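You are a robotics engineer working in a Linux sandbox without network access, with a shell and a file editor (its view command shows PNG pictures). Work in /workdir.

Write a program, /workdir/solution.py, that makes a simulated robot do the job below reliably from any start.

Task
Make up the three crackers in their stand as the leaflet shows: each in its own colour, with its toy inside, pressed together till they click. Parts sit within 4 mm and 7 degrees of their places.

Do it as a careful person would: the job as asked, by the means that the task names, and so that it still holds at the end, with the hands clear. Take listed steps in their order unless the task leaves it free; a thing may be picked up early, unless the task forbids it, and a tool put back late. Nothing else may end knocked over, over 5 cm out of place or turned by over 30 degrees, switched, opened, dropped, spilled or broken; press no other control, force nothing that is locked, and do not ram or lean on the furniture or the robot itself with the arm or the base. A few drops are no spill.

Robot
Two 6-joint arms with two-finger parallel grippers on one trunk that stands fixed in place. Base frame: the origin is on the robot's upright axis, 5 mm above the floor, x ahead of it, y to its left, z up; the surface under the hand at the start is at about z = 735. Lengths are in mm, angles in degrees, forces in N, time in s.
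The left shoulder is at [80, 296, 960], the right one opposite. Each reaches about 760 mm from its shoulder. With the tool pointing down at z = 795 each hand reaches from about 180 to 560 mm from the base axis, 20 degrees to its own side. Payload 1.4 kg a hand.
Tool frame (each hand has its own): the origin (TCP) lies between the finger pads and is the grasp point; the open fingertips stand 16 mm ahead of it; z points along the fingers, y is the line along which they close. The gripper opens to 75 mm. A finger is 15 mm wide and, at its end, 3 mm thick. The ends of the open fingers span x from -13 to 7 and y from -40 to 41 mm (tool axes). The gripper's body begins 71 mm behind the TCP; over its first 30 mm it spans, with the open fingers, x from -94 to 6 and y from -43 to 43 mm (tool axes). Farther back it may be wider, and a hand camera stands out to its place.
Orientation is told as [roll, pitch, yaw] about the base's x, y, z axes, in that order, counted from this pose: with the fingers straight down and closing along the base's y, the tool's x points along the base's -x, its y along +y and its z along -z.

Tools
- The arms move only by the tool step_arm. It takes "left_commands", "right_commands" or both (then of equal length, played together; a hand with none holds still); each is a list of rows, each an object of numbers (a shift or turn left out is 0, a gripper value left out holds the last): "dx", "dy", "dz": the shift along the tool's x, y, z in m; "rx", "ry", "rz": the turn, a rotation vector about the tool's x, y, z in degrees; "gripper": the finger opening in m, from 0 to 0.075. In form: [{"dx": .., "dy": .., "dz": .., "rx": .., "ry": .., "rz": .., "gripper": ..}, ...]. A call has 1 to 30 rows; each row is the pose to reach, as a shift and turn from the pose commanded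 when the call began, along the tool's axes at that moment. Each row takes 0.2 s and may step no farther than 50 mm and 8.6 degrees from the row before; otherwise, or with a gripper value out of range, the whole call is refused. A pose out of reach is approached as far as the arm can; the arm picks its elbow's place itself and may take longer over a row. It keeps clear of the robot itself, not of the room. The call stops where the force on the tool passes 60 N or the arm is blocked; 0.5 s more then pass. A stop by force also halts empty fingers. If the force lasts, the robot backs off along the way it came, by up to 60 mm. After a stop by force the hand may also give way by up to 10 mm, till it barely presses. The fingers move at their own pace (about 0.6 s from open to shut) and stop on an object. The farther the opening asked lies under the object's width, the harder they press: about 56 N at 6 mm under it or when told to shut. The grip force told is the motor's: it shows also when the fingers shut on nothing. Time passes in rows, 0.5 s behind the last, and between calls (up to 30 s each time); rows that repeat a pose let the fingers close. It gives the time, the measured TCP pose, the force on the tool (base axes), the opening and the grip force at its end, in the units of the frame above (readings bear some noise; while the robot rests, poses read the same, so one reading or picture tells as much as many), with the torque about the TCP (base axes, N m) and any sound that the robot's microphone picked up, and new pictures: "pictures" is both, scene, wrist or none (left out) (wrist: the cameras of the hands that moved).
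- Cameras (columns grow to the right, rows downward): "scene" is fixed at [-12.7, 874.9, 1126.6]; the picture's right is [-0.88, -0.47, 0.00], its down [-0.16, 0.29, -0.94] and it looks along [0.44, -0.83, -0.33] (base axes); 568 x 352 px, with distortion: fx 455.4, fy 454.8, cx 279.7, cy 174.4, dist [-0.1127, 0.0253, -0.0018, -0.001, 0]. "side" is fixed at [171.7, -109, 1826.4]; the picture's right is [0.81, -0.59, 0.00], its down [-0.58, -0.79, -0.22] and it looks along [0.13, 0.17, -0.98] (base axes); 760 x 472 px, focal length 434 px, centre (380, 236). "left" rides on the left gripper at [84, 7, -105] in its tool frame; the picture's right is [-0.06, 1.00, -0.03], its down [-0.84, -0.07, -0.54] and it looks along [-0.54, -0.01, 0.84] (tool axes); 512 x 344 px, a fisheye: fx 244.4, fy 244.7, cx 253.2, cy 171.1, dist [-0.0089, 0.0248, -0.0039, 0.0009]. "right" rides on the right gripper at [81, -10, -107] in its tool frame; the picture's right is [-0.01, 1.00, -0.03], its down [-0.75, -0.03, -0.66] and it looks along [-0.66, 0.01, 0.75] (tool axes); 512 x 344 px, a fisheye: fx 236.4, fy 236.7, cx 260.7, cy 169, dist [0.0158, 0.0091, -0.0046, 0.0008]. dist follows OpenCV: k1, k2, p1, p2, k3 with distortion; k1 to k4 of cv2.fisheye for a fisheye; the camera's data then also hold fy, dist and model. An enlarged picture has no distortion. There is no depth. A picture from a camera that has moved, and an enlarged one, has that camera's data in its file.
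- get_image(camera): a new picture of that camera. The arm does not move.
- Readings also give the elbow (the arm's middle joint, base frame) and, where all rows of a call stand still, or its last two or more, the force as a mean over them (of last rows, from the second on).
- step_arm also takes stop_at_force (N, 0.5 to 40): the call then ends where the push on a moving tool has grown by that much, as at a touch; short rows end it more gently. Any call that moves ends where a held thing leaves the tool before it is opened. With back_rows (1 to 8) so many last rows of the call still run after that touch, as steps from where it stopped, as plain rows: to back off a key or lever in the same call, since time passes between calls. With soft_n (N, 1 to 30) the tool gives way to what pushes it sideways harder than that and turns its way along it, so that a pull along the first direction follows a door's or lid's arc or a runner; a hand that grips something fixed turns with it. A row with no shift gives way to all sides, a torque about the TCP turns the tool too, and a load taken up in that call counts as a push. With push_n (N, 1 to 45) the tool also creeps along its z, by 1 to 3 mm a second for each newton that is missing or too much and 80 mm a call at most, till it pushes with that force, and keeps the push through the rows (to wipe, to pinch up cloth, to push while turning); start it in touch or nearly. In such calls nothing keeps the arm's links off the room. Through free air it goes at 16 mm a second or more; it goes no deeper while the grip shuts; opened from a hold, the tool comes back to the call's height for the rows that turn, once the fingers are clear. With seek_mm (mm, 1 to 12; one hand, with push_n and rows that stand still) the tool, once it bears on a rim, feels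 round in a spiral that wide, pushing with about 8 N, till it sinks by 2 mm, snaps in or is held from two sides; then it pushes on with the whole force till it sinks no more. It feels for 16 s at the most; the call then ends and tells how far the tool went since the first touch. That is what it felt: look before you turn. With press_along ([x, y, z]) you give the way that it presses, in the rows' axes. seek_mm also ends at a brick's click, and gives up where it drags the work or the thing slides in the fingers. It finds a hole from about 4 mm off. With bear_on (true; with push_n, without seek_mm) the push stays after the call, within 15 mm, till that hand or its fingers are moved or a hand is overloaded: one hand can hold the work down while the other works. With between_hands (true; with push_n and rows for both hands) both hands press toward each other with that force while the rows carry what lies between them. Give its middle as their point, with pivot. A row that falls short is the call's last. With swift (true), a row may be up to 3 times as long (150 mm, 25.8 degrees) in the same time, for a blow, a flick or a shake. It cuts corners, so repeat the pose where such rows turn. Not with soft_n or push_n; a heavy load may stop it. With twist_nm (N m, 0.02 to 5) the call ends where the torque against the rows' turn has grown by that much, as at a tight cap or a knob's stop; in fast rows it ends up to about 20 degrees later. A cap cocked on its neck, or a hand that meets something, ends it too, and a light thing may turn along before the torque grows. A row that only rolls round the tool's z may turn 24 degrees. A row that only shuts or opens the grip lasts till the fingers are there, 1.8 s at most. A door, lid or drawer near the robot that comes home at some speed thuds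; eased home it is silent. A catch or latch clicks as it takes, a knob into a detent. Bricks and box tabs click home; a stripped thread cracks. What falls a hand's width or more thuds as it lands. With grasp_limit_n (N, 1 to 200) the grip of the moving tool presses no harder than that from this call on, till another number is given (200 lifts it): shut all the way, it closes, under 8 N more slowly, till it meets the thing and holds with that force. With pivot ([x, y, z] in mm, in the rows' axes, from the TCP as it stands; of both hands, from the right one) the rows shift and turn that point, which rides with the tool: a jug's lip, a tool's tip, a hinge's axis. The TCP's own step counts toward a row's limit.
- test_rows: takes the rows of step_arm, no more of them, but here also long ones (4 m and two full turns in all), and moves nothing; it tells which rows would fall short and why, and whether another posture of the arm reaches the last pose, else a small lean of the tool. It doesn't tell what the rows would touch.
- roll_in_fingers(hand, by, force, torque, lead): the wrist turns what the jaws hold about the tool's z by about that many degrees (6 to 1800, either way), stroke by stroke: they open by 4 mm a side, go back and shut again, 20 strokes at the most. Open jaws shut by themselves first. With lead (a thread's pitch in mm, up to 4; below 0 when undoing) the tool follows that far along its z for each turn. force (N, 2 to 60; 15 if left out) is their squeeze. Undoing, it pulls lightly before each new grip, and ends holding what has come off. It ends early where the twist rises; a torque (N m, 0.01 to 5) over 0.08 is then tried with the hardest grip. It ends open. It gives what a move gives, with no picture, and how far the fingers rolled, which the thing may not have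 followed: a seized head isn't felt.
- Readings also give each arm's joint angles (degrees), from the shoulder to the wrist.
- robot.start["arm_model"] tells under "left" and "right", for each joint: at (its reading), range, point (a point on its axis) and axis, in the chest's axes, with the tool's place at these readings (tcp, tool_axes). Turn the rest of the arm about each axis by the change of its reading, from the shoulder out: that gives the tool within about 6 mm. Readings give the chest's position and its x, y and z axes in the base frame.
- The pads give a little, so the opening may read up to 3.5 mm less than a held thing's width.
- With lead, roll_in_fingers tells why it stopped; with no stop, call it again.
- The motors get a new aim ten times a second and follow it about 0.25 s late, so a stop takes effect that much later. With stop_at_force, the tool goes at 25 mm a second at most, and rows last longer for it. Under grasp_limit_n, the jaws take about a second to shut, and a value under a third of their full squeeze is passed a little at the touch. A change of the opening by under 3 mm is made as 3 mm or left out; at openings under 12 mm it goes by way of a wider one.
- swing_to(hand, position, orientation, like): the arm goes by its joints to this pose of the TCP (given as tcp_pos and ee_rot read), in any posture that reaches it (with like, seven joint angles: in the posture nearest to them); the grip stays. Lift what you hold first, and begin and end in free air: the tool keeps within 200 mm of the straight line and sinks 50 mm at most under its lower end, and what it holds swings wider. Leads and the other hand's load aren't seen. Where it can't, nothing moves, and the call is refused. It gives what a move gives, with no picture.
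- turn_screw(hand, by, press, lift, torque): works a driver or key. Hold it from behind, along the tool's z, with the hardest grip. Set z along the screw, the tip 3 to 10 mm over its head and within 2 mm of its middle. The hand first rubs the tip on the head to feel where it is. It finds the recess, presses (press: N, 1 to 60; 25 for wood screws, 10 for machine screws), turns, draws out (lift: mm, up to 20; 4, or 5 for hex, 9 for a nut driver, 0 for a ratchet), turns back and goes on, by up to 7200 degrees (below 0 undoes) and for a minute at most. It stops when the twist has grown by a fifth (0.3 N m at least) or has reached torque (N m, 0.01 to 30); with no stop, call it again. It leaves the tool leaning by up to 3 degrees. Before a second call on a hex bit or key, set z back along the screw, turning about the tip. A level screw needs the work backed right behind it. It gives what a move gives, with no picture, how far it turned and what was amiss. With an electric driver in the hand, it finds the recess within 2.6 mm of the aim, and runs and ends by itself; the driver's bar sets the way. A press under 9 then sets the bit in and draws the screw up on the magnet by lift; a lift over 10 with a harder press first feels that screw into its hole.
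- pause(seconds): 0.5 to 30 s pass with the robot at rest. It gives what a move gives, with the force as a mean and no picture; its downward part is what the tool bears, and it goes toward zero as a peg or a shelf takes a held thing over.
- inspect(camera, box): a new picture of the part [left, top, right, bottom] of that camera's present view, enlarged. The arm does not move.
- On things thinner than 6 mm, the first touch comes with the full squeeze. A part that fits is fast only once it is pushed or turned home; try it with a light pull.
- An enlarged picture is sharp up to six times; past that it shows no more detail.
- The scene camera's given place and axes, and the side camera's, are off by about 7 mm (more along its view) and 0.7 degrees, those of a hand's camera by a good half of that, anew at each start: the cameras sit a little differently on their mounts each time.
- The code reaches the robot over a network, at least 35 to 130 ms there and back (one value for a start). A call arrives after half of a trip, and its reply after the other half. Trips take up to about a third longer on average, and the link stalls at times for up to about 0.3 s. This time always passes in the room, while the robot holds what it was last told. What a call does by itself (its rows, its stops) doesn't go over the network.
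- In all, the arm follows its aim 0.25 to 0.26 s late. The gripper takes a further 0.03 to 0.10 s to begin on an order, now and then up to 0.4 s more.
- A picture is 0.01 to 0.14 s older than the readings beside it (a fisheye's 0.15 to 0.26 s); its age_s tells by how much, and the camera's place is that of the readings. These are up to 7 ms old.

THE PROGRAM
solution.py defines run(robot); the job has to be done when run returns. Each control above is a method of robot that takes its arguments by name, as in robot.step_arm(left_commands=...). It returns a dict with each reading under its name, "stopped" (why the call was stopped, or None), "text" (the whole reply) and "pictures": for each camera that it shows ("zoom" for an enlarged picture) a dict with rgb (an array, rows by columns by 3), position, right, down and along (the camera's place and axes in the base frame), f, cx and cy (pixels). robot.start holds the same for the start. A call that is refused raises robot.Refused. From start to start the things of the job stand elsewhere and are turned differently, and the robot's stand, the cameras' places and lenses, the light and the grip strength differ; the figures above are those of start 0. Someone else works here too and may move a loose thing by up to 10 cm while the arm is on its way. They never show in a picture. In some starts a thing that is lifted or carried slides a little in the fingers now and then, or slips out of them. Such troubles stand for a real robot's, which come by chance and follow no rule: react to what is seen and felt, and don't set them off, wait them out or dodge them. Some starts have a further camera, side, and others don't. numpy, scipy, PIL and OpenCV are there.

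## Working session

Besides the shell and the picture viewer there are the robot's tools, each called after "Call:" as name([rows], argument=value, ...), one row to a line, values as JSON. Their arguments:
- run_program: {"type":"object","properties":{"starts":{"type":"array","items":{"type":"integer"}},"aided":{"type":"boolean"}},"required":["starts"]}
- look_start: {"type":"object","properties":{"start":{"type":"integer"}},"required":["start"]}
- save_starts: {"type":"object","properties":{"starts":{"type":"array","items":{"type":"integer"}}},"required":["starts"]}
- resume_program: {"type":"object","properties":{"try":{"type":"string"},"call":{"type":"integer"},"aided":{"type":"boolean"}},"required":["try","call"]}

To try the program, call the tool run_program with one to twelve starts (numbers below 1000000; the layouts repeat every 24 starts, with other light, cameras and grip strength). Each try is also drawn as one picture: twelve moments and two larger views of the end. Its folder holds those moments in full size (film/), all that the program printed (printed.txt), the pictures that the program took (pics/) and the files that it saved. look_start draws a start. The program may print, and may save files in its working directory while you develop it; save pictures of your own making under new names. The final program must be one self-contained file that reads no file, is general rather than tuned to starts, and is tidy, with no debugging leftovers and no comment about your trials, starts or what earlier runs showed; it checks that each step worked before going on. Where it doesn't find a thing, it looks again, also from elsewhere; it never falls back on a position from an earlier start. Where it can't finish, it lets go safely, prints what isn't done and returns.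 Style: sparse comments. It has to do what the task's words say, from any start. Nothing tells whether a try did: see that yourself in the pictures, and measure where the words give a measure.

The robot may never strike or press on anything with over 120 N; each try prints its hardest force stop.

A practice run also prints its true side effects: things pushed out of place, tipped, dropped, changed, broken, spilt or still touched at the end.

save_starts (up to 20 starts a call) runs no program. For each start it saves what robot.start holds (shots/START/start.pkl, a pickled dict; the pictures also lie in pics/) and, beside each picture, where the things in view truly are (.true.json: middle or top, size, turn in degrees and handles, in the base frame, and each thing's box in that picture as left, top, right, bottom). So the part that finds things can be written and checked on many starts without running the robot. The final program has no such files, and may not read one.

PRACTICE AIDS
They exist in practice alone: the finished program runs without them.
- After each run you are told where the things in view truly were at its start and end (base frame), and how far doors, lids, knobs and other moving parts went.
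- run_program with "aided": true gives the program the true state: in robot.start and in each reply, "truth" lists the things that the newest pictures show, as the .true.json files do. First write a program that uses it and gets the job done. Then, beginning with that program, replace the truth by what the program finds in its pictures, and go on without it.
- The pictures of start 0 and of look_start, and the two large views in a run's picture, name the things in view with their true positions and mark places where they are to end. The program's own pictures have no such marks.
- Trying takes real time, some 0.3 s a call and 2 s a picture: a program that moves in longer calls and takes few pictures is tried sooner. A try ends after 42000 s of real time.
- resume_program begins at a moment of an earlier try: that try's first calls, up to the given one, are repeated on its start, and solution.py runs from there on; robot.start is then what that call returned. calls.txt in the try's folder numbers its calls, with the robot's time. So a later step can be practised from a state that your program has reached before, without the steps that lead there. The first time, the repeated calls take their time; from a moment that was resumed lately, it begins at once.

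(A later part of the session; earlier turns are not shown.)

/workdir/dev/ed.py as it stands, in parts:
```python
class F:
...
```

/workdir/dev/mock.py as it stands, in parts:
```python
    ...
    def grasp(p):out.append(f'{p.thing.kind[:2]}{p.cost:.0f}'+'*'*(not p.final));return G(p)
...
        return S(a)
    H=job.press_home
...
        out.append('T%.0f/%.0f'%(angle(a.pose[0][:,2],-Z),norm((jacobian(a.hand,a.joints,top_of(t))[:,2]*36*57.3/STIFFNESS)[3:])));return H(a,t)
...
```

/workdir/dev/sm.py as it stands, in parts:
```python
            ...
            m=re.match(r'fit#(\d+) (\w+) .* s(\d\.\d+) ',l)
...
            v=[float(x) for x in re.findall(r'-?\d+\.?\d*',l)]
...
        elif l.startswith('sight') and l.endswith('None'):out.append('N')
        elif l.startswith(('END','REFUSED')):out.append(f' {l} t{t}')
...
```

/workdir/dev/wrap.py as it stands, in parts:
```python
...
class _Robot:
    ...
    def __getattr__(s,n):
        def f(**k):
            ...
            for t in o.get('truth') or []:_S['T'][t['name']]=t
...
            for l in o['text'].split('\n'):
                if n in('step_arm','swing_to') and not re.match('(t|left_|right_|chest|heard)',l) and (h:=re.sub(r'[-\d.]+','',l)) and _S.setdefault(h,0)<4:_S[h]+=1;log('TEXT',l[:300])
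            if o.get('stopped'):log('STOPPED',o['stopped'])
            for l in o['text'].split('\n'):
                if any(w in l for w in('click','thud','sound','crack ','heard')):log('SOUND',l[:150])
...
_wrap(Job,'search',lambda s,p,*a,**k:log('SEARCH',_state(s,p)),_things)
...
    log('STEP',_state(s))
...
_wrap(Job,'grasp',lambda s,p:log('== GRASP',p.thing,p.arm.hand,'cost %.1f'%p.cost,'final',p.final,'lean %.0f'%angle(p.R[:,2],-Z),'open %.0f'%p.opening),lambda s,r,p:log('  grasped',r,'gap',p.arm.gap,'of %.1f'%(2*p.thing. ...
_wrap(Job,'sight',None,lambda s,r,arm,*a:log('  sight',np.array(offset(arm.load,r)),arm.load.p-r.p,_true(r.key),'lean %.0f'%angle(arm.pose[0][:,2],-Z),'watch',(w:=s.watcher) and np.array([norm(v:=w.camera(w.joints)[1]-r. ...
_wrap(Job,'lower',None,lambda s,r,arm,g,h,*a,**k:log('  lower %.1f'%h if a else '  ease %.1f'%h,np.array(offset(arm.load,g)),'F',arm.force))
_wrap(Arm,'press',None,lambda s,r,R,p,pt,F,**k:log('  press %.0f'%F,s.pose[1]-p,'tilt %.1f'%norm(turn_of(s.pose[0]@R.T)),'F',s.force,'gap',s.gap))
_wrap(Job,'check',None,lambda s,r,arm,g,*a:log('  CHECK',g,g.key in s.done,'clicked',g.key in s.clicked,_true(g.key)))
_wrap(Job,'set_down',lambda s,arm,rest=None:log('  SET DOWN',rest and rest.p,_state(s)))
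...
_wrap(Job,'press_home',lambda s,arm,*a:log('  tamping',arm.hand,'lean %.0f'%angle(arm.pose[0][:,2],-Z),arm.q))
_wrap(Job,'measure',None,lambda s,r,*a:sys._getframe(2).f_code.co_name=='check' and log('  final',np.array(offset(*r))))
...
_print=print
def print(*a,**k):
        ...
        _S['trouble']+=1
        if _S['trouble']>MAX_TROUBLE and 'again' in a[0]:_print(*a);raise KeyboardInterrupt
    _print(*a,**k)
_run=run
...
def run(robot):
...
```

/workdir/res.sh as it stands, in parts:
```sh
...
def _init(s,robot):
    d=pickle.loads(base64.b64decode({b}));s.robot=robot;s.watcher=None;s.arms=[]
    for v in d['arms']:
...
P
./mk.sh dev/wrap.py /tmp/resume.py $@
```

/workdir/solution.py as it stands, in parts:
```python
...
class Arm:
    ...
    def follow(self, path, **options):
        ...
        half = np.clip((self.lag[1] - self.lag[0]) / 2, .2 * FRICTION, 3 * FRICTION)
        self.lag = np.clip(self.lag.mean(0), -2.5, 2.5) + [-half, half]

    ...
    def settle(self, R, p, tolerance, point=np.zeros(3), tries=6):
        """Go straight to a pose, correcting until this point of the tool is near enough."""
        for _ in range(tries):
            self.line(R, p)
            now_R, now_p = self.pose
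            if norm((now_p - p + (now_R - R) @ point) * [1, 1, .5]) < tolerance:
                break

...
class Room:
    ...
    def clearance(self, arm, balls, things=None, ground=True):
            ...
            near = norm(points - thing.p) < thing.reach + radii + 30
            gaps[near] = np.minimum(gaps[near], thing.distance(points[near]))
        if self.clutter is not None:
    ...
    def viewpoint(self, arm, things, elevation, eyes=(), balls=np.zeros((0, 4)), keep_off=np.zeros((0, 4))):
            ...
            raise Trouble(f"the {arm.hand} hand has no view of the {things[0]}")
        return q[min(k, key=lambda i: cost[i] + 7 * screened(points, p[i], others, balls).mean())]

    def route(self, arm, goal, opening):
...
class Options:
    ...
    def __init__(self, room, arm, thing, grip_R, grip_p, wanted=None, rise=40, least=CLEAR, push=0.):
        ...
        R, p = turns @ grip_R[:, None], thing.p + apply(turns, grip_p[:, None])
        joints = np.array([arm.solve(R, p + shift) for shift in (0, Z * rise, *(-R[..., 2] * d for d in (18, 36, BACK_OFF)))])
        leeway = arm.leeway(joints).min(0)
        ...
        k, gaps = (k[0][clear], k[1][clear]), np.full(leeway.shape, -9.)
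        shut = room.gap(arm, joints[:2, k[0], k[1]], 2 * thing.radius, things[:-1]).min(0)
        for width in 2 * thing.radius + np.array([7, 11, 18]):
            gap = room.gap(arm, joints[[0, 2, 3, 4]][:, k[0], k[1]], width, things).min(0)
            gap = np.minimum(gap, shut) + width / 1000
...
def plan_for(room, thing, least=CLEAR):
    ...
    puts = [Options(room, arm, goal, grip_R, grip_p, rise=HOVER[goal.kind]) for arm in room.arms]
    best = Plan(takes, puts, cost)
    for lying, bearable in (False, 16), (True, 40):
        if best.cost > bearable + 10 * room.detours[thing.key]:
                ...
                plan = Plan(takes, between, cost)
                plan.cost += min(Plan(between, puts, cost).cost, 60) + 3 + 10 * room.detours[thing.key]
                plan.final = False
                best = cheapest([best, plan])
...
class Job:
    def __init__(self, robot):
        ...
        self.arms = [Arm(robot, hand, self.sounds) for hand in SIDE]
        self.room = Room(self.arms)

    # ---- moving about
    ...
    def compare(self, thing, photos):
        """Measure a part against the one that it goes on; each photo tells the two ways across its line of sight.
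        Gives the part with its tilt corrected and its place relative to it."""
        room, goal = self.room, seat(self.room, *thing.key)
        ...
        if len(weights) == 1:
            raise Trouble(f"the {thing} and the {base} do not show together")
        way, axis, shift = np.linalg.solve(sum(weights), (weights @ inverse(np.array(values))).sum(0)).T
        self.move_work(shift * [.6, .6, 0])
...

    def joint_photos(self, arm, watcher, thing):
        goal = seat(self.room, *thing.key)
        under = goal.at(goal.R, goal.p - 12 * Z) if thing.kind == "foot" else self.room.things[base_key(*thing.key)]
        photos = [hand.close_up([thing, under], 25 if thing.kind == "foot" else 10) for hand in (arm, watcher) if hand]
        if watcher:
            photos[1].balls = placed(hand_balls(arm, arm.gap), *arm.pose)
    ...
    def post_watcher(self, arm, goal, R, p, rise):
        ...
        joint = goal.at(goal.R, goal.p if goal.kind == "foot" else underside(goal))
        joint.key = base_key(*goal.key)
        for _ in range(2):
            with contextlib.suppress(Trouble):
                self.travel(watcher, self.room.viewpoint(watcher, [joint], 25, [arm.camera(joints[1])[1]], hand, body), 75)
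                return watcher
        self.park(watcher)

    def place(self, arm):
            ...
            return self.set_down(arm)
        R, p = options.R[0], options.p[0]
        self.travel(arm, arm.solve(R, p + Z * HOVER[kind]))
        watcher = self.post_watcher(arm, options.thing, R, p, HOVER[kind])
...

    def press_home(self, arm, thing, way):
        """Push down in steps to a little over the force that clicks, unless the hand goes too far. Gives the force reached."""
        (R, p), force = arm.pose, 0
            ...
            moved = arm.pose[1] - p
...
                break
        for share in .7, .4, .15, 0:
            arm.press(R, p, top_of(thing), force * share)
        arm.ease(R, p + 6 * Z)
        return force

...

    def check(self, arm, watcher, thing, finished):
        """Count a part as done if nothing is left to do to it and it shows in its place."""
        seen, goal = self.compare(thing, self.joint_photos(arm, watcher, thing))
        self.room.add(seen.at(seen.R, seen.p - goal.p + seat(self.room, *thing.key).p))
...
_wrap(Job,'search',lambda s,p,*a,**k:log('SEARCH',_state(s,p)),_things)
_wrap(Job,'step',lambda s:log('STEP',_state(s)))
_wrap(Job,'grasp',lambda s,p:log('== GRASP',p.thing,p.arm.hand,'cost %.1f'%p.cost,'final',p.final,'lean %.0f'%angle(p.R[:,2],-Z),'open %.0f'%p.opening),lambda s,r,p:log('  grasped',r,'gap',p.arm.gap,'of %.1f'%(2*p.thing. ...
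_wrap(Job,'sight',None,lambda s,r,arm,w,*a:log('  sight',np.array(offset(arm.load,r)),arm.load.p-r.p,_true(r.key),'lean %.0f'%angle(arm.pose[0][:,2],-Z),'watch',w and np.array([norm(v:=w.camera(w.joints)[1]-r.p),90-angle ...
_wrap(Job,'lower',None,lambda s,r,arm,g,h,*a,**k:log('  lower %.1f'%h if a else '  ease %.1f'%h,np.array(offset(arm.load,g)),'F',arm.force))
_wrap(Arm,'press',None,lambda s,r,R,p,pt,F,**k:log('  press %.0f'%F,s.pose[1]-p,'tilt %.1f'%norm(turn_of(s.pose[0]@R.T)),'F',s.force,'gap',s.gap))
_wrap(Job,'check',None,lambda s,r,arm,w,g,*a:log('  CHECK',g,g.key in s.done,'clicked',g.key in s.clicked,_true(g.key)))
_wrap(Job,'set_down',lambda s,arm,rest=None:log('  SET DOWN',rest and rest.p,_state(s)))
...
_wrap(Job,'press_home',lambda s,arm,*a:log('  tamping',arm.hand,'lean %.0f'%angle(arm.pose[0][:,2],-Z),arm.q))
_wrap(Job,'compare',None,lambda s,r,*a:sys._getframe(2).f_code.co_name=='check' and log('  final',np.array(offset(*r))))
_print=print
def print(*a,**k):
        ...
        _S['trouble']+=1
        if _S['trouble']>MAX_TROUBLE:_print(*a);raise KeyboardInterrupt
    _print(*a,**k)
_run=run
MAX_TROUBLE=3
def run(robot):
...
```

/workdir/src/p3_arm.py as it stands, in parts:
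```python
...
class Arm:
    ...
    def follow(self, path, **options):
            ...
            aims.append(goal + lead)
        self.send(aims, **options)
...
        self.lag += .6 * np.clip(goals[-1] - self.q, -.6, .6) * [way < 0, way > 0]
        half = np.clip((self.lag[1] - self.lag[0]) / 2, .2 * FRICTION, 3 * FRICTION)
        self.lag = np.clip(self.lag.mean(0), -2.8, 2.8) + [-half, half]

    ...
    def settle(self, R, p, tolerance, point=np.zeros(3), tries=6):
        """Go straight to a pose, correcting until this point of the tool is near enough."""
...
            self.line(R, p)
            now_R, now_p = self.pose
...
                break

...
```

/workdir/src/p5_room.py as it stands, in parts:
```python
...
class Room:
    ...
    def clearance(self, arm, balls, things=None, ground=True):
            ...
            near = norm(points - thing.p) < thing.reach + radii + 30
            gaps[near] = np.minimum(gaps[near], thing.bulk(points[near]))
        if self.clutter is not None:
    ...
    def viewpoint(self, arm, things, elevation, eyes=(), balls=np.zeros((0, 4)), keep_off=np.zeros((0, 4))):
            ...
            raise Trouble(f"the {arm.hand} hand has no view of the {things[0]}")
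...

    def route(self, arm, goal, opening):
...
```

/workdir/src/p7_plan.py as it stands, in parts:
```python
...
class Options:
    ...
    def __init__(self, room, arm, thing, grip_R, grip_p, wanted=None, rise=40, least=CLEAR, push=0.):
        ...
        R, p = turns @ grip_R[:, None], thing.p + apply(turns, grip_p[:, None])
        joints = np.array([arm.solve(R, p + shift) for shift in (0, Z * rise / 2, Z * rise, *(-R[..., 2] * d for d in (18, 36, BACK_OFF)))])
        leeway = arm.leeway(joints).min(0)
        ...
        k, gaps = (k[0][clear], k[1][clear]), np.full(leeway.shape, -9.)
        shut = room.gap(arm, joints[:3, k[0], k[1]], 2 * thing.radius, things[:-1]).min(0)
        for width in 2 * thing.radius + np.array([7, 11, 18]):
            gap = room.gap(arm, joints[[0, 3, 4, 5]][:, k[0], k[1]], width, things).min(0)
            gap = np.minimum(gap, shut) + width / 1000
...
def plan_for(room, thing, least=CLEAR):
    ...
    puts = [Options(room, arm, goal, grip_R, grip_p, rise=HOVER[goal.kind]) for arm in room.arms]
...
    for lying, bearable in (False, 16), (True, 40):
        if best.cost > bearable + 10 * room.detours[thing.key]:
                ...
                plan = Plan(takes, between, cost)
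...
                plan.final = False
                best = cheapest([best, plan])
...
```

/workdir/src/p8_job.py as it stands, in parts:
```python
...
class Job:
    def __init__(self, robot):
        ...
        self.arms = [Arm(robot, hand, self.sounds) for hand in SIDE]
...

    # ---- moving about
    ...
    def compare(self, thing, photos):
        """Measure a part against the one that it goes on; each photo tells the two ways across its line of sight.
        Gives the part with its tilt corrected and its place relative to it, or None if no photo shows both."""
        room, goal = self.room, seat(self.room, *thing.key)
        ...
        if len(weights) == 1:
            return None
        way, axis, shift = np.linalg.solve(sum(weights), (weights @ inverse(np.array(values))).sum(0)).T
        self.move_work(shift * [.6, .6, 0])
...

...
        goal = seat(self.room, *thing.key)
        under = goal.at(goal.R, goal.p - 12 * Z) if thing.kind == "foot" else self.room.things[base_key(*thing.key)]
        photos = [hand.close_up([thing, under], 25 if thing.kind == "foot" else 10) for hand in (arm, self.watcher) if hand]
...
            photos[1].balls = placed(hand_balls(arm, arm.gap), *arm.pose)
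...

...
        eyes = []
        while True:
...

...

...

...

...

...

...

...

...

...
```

```bash
cd /workdir/dev && python - <<'P'
from ed import F
with F(5) as f:
    f.r("np.minimum(gaps[near], thing.distance(points[near]))","np.minimum(gaps[near], thing.bulk(points[near]))")
    f.r("""        return q[min(k, key=lambda i: cost[i] + 7 * screened(points, p[i], others, balls).mean())]
""","""        fingers = placed(hand_balls(arm, 75)[:-7], *arm.forward(q[k]))
        hidden = np.array([screened(points, eye, others, np.vstack([balls, own])).mean() for eye, own in zip(p[k], fingers)])
        return q[k[(cost[k] + 7 * hidden).argmin()]]
""")
with F(7) as f:
    f.r("for shift in (0, Z * rise, *(","for shift in (0, Z * rise / 2, Z * rise, *(")
    f.r("joints[:2, k[0], k[1]]","joints[:3, k[0], k[1]]")
    f.r("joints[[0, 2, 3, 4]]","joints[[0, 3, 4, 5]]")
    f.r("""    best = Plan(takes, puts, cost)
""","""    eyes = grip_p + grip_R @ room.arms[0].mount[1] + Z * thing.height / 2
    blind = (thing.kind != "foot") * np.interp(angle(eyes, Z), [10, 28], [9, 0])
    best = Plan(takes, puts, cost + blind)
""")
    f.r("""                plan.cost += min(Plan(between, puts, cost).cost, 60) + 3 + 10 * room.detours[thing.key]
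""","""                onward = min(Plan(between, puts, cost + blind).cost, room.rng.uniform(45, 65) + 20 * lying)
                plan.cost += onward + 3 + 10 * room.detours[thing.key]
""")
with F(3) as f:
    f.r("""        self.send(aims, **options)
        self.lag += ""","""        self.send(aims, **options)
        if abs(self.aim - self.q).max() > 3:
            return self.take_up()
        self.lag += """)
    f.r("""        for _ in range(tries):
            self.line(R, p)
            now_R, now_p = self.pose
            if norm((now_p - p + (now_R - R) @ point) * [1, 1, .5]) < tolerance:
""","""        for k in range(tries):
            self.line(R, p)
            now_R, now_p = self.pose
            if norm((now_p - p + (now_R - R) @ point) * [1, 1, .4]) < tolerance + .05 * k:
""")
    f.r("np.clip(self.lag.mean(0), -2.5, 2.5)","np.clip(self.lag.mean(0), -2.8, 2.8)")
with F(8) as f:
    f.r("""        self.room = Room(self.arms)
""","""        self.room, self.watcher = Room(self.arms), None
""")
    f.r("def joint_photos(self, arm, watcher, thing):","def joint_photos(self, arm, thing):")
    f.r("for hand in (arm, watcher) if hand]\n        if watcher:","for hand in (arm, self.watcher) if hand]\n        if self.watcher:")
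    f.cut("    def sight(self","    def feel(",'''    def sight(self, arm, thing=None):
        """The held or the given part and where it has to go, as this arm reckons."""
        for eyes in [], [], None:
            photos = self.joint_photos(arm, thing or arm.load)
            measured = self.compare(thing or self.feel(arm, photos[0]), photos)
            if measured:
                break
        return measured

''')
    f.cut("    def sight(self","    def feel(",'''    def measure(self, arm, thing=None):
        """The given or else the held part, and its place, as this arm reckons. The watcher moves if it sees too little."""
        eyes = []
        while True:
            photos = self.joint_photos(arm, thing or arm.load)
            if measured := self.compare(thing or self.feel(arm, photos[0]), photos):
                return measured
            eyes.append(photos[-1].p)
            if len(eyes) == 3:
                raise Trouble(f"the {thing or arm.held} does not show over its place")
            self.post_watcher(arm, thing or arm.load, eyes)

    def sight(self, arm):
        """Where the held part has to go."""
        load, goal = self.measure(arm)
        arm.hold(load)
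        return goal

''')
    f.r("""            raise Trouble(f"the {thing} and the {base} do not show together")
""","""            return None
""")
    f.r("and its place relative to it.","and its place relative to it, or None if no photo shows both.")
    f.cut("    def post_watcher(","        hand = np.vstack(",'''    def post_watcher(self, arm, thing, eyes=()):
        """Bring the other hand's camera to see the thing's joint from the side, out of the working arm's way."""
        watcher, goal, (R, p) = self.partner(arm), seat(self.room, *thing.key), arm.pose
        rise = thing.p[2] - goal.p[2] if arm.held else 30
        p = p - Z * rise
        joints = arm.solve(R, p + [Z * rise, 0 * Z, -BACK_OFF * R[:, 2]])
        joints = np.where(np.isnan(joints), arm.joints, joints)
        body = np.vstack(np.concatenate([placed(OTHER_HAND, *arm.forward(joints)), arm_balls(arm, joints)], 1))
''')
    f.r("""        joint.key = base_key(*goal.key)
""","""        joint.key, joint.size = base_key(*goal.key), goal.size * (2 if goal.kind == "toy" else 1)
        self.watcher, eyes = watcher, [arm.camera(joints[1])[1], *eyes]
""")
    f.r("""                self.travel(watcher, self.room.viewpoint(watcher, [joint], 25, [arm.camera(joints[1])[1]], hand, body), 75)
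                return watcher
        self.park(watcher)
""","""                return self.travel(watcher, self.room.viewpoint(watcher, [joint], 25, eyes, hand, body), 75)
        self.watcher = None
        self.park(watcher)
""")
    f.cut("""        R, p = options.R[0], options.p[0]
""","    def press_home(",'''        self.travel(arm, arm.solve(options.R[0], options.p[0] + Z * HOVER[kind]))
        self.post_watcher(arm, arm.load)
        goal = self.sight(arm)
        if kind == "tube":
            self.check_toy(arm)
            self.lower(arm, goal, HOVER[kind] - 12, 1.2)
            goal = self.sight(arm)
        self.lower(arm, goal, HOVER[kind] - 15, 1.2)
        goal = self.insert(arm, goal)
        self.release(arm, goal, options.opening[0])
        self.check(arm, goal, kind not in PUSH_FITS)

    def check_toy(self, arm):
        """See that the toy still stands there before its tube hides it."""
        toy = self.room.things["toy", arm.held.colour]
        seen = fit(toy, self.joint_photos(arm, toy), self.room.others(toy) + [arm.load], (8, 4, 2), noise=.4)
        if seen.support < .35 and not self.room.mishaps[arm.held.key]:
            self.room.mishaps[arm.held.key] += 1
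            raise Trouble(f"the {toy} does not show on its foot")

    def insert(self, arm, goal):
        """Line the held part up and ease it down, anew whenever it lands on the rim."""
        depth, rest = DEPTH[goal.kind] * goal.size, 1 if goal.kind in PUSH_FITS else -.6
        for attempt in range(7):
            self.lower(arm, goal, depth + 7, 1.2)
            goal = self.sight(arm)
            for tolerance in .6, .7, .9, 1.1:
                self.lower(arm, goal, depth + 2, .35, 8)
                goal = self.sight(arm)
                if offset(arm.load, goal)[0] < tolerance:
                    break
            for nudge in range(3):
                self.lower(arm, goal, rest - nudge)
                goal = self.sight(arm)
                beside, above, _ = offset(arm.load, goal)
                if "click" in self.sounds and engaged(arm.load, goal):
                    return goal
                if (above > depth - 4) if depth else (beside > 1.6 + .15 * attempt):
                    break
                if above < rest + 1.8 or nudge == 2:
                    return goal
        self.room.mishaps[goal.key] += 2
        raise Trouble(f"the {goal} does not go in")

    def tamp(self, thing):
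        """Press a part home with the fingertips on its top."""
        room, goal, leans = self.room, seat(self.room, *thing.key), np.arange(-45, 46, 5)
        grip_R, tips = spin(Y, leans) @ DOWN, [1.5, 0, 16] - np.clip(leans / 3, -3, 3)[:, None] * X
        choices = [Options(room, arm, thing, grip_R, Z * thing.height / 2 - apply(grip_R, tips), rise=30, push=36) for arm in self.arms]
        plan = Plan(choices, choices, room.rng.random(len(leans)) * room.mishaps[thing.key])
        if np.isinf(plan.cost):
            raise Trouble(f"neither hand can press the {thing}")
        arm = plan.arm
        self.travel(arm, arm.solve(plan.R, plan.p + 30 * Z), 2 * thing.radius - 5 if thing.kind == "tube" else 18)
        self.post_watcher(arm, thing)
        force = self.press_home(arm, self.touch(arm, thing, plan.R, (top_of(thing) - plan.p) @ plan.R))
        self.back_off(arm)
        unheard = force >= HARDEST_PUSH and room.mishaps[thing.key] > 2
        self.check(arm, goal, force > self.click_force if thing.key in self.clicked else unheard)

    def touch(self, arm, thing, R, tip):
        """Set the point between the fingertips on the middle of the thing's top. Gives the thing as last seen."""
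        for attempt in range(9):
            thing = fit(thing, [arm.close_up([thing])], self.room.others(thing), SPANS, AT_REST)
            if thing.support < .45:
                raise Trouble(f"the {thing} is not where it was")
            p, miss = top_of(thing) - R @ tip, abs((top_of(thing) - arm.pose[1]) @ arm.pose[0] - tip)
            if (miss < (2.5, .6 + .1 * attempt if thing.kind == "tube" else 3, 3)).all():
                return thing
            arm.settle(R, p + Z * (3.5 if attempt else 12), .5 if attempt else 1.5, tip)
            if attempt:
                arm.ease(R, p - 1.5 * Z)
        raise Trouble(f"the fingertips keep missing the {thing}")

''')
    f.r("def press_home(self, arm, thing, way):","def press_home(self, arm, thing):")
    f.r("unless the hand goes too far","unless the hand wanders off")
    f.r("""            if norm(moved[:2]) > 7 or -moved[2] > way + 8 + force / 3:
""","""            if abs(moved @ R[:, 1]) > (2.8 if thing.kind == "tube" else 5) or norm(moved[:2]) > 6 or -moved[2] > 8 + force / 3:
""")
    f.r("""        arm.ease(R, p + 6 * Z)
""","""        arm.ease(R, p + 8 * Z)
""")
    f.r("def check(self, arm, watcher, thing, finished):","def check(self, arm, thing, finished):")
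    f.r("self.compare(thing, self.joint_photos(arm, watcher, thing))","self.measure(arm, thing)")
with F('dev/wrap.py') as f:
    f.r("lambda s,r,arm,w,*a:log('  sight'","lambda s,r,arm,*a:log('  sight'")
    f.r("'watch',w and np","'watch',(w:=s.watcher) and np")
    f.r("lambda s,r,arm,w,g,*a:log('  CHECK'","lambda s,r,arm,g,*a:log('  CHECK'")
    f.r("_wrap(Job,'compare',None","_wrap(Job,'measure',None")
    f.r("""            if o.get('stopped')""","""            for c in COLOURS:
                t,u=(next((x for x in o.get('truth') or [] if x['name']==tname(k,c)),None) for k in('toy','foot'))
                if t and u and _S['job'] and ('toy',c) in _S['job'].done:
                    d=np.r_[np.array(t['centre'][:2])-u['centre'][:2],t['tilt']/2]
                    if c not in _S or norm(d-_S[c])>1.5:_S[c]=d;log('TOY',c,d)
            for l in o['text'].split('\\n'):
                if n in('step_arm','swing_to') and not re.match('(t|left_|right_|chest|heard)',l) and (h:=re.sub(r'[-\\d.]+','',l)) and _S.setdefault(h,0)<4:_S[h]+=1;log('TEXT',l[:300])
            if o.get('stopped')""")
    f.r("_print=print","""_wrap(Arm,'take_up',lambda s:_S['calls']>2 and log('RESYNC',s.hand,s.aim-s.q,s.q,[f.name for f in traceback.extract_stack()[::-1][3:9] if f.name!='g']))
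_wrap(Job,'touch',None,lambda s,r,arm,t,R,tip:log('  touched',(top_of(r)-arm.pose[1])@arm.pose[0]-tip))
_print=print""")
    f.r("MAX_TROUBLE=3","MAX_TROUBLE=6")
    f.r("if _S['trouble']>MAX_TROUBLE:","if _S['trouble']>MAX_TROUBLE and 'again' in a[0]:")
    f.r("_wrap(Job,'step',lambda s:log('STEP',_state(s)))","""def _step(s):
    log('STEP',_state(s))
    if _S['t']>2700:raise KeyboardInterrupt
_wrap(Job,'step',_step)""")
with F('dev/mock.py') as f:
    f.r("""    def sight(a,w,*x):
        if not w:out[-1]+='!'
        return S(a,w,*x)""","""    def sight(a):
        if not job.watcher:out[-1]+='!'
        return S(a)""")
    f.r("def ph(a,t,w):","def ph(a,t):");f.r("H(a,t,w)","H(a,t)")
with F('dev/sm.py') as f:
    f.r("""        elif l.startswith('sight')""","""        elif l.startswith('TOY'):
            v=[float(x) for x in re.findall(r'-?\\d+\\.?\\d*',l)]
            if sum(x*x for x in v)>4.1:out.append(f'<TOY{l[4]}@{c} {v[0]:.0f},{v[1]:.0f},{v[2]*2:.0f}>')
        elif l.startswith('RESYNC'):out.append(f'<R@{c}>')
        elif l.startswith('sight')""")
    f.r("if m and float(m[3])<.55 and m[2]!='judge':out.append(f'(#{m[1]} {m[2][:7]} {m[3]})')","if m and float(m[3])<.5 and m[2]!='judge' and int(m[1])>lo+15:lo=int(m[1]);out.append(f'(#{m[1]} {m[2][:4]} {m[3]})')")
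with F('res.sh') as f:f.r("s.robot=robot;","s.robot=robot;s.watcher=None;")
P
sed -n '/def hand_balls/,/^def arm_balls/p' ../src/p5_room.py | tail -6; (python mock.py 12 0 & python mock.py 23 10; wait)
```

```text
    R, p = arm.bracket()
    camera = np.r_[p - 19 * R[:, 2], 26]
    return np.vstack([balls, camera, np.linspace(np.r_[camera[:3], 12], [0, 0, camera[2], 12], 6)])


def arm_balls(arm, joints):
23 12 cpu 131 calls 409 t 799 fo4 fo4 fo4 to4 to8 to10 tu7 T15/3 tu8 T15/3 tu14* tu5 T10/1 cr6 T20/7 cr6 T20/7 cr15* cr6 T20/7
12 12 cpu 157 calls 405 t 789 fo4 fo4 fo4 to4 to4 to17* to8 tu7 T10/1 tu8 T15/3 tu33 T20/5 cr4 T15/3 cr6 T20/7 cr12* cr5 T15/3
10 12 cpu 74 calls 373 t 705 fo4 fo4 fo4 to4 to4 to7 tu5 T15/3 tu6 T10/1 tu5 T15/3 cr7 T20/7 cr9 T15/3 cr5 T20/7
0 12 cpu 57 calls 401 t 800 fo4 fo4 fo4 to4 to13 to16* to10 tu5 T25/11 tu6 T20/7 tu8 T20/7 cr6 T25/11 cr7 T30/14 cr14* cr7 T35/18
```

```bash
cd /workdir && cat mk.sh && ./mk.sh dev/wrap.py && wc solution.py src/* && ls
```

```text
#!/bin/bash
cd /workdir; cat src/p*.py $@ > solution.py; python -m py_compile solution.py && rm -rf __pycache__
  2086  12911 108773 solution.py
   415   2144  17709 src/p1_geom.py
   168   1226   9433 src/p2_fit.py
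   223   1455  11816 src/p3_arm.py
   129   1024   8613 src/p4_calib.py
   174   1276   9915 src/p5_room.py
   195   1327  10552 src/p6_find.py
   138    994   7463 src/p7_plan.py
   543   3054  26511 src/p8_job.py
  4071  25411 210785 total
dev
mk.sh
pics
res.sh
runs
shots
solution.py
src
start0
view
```

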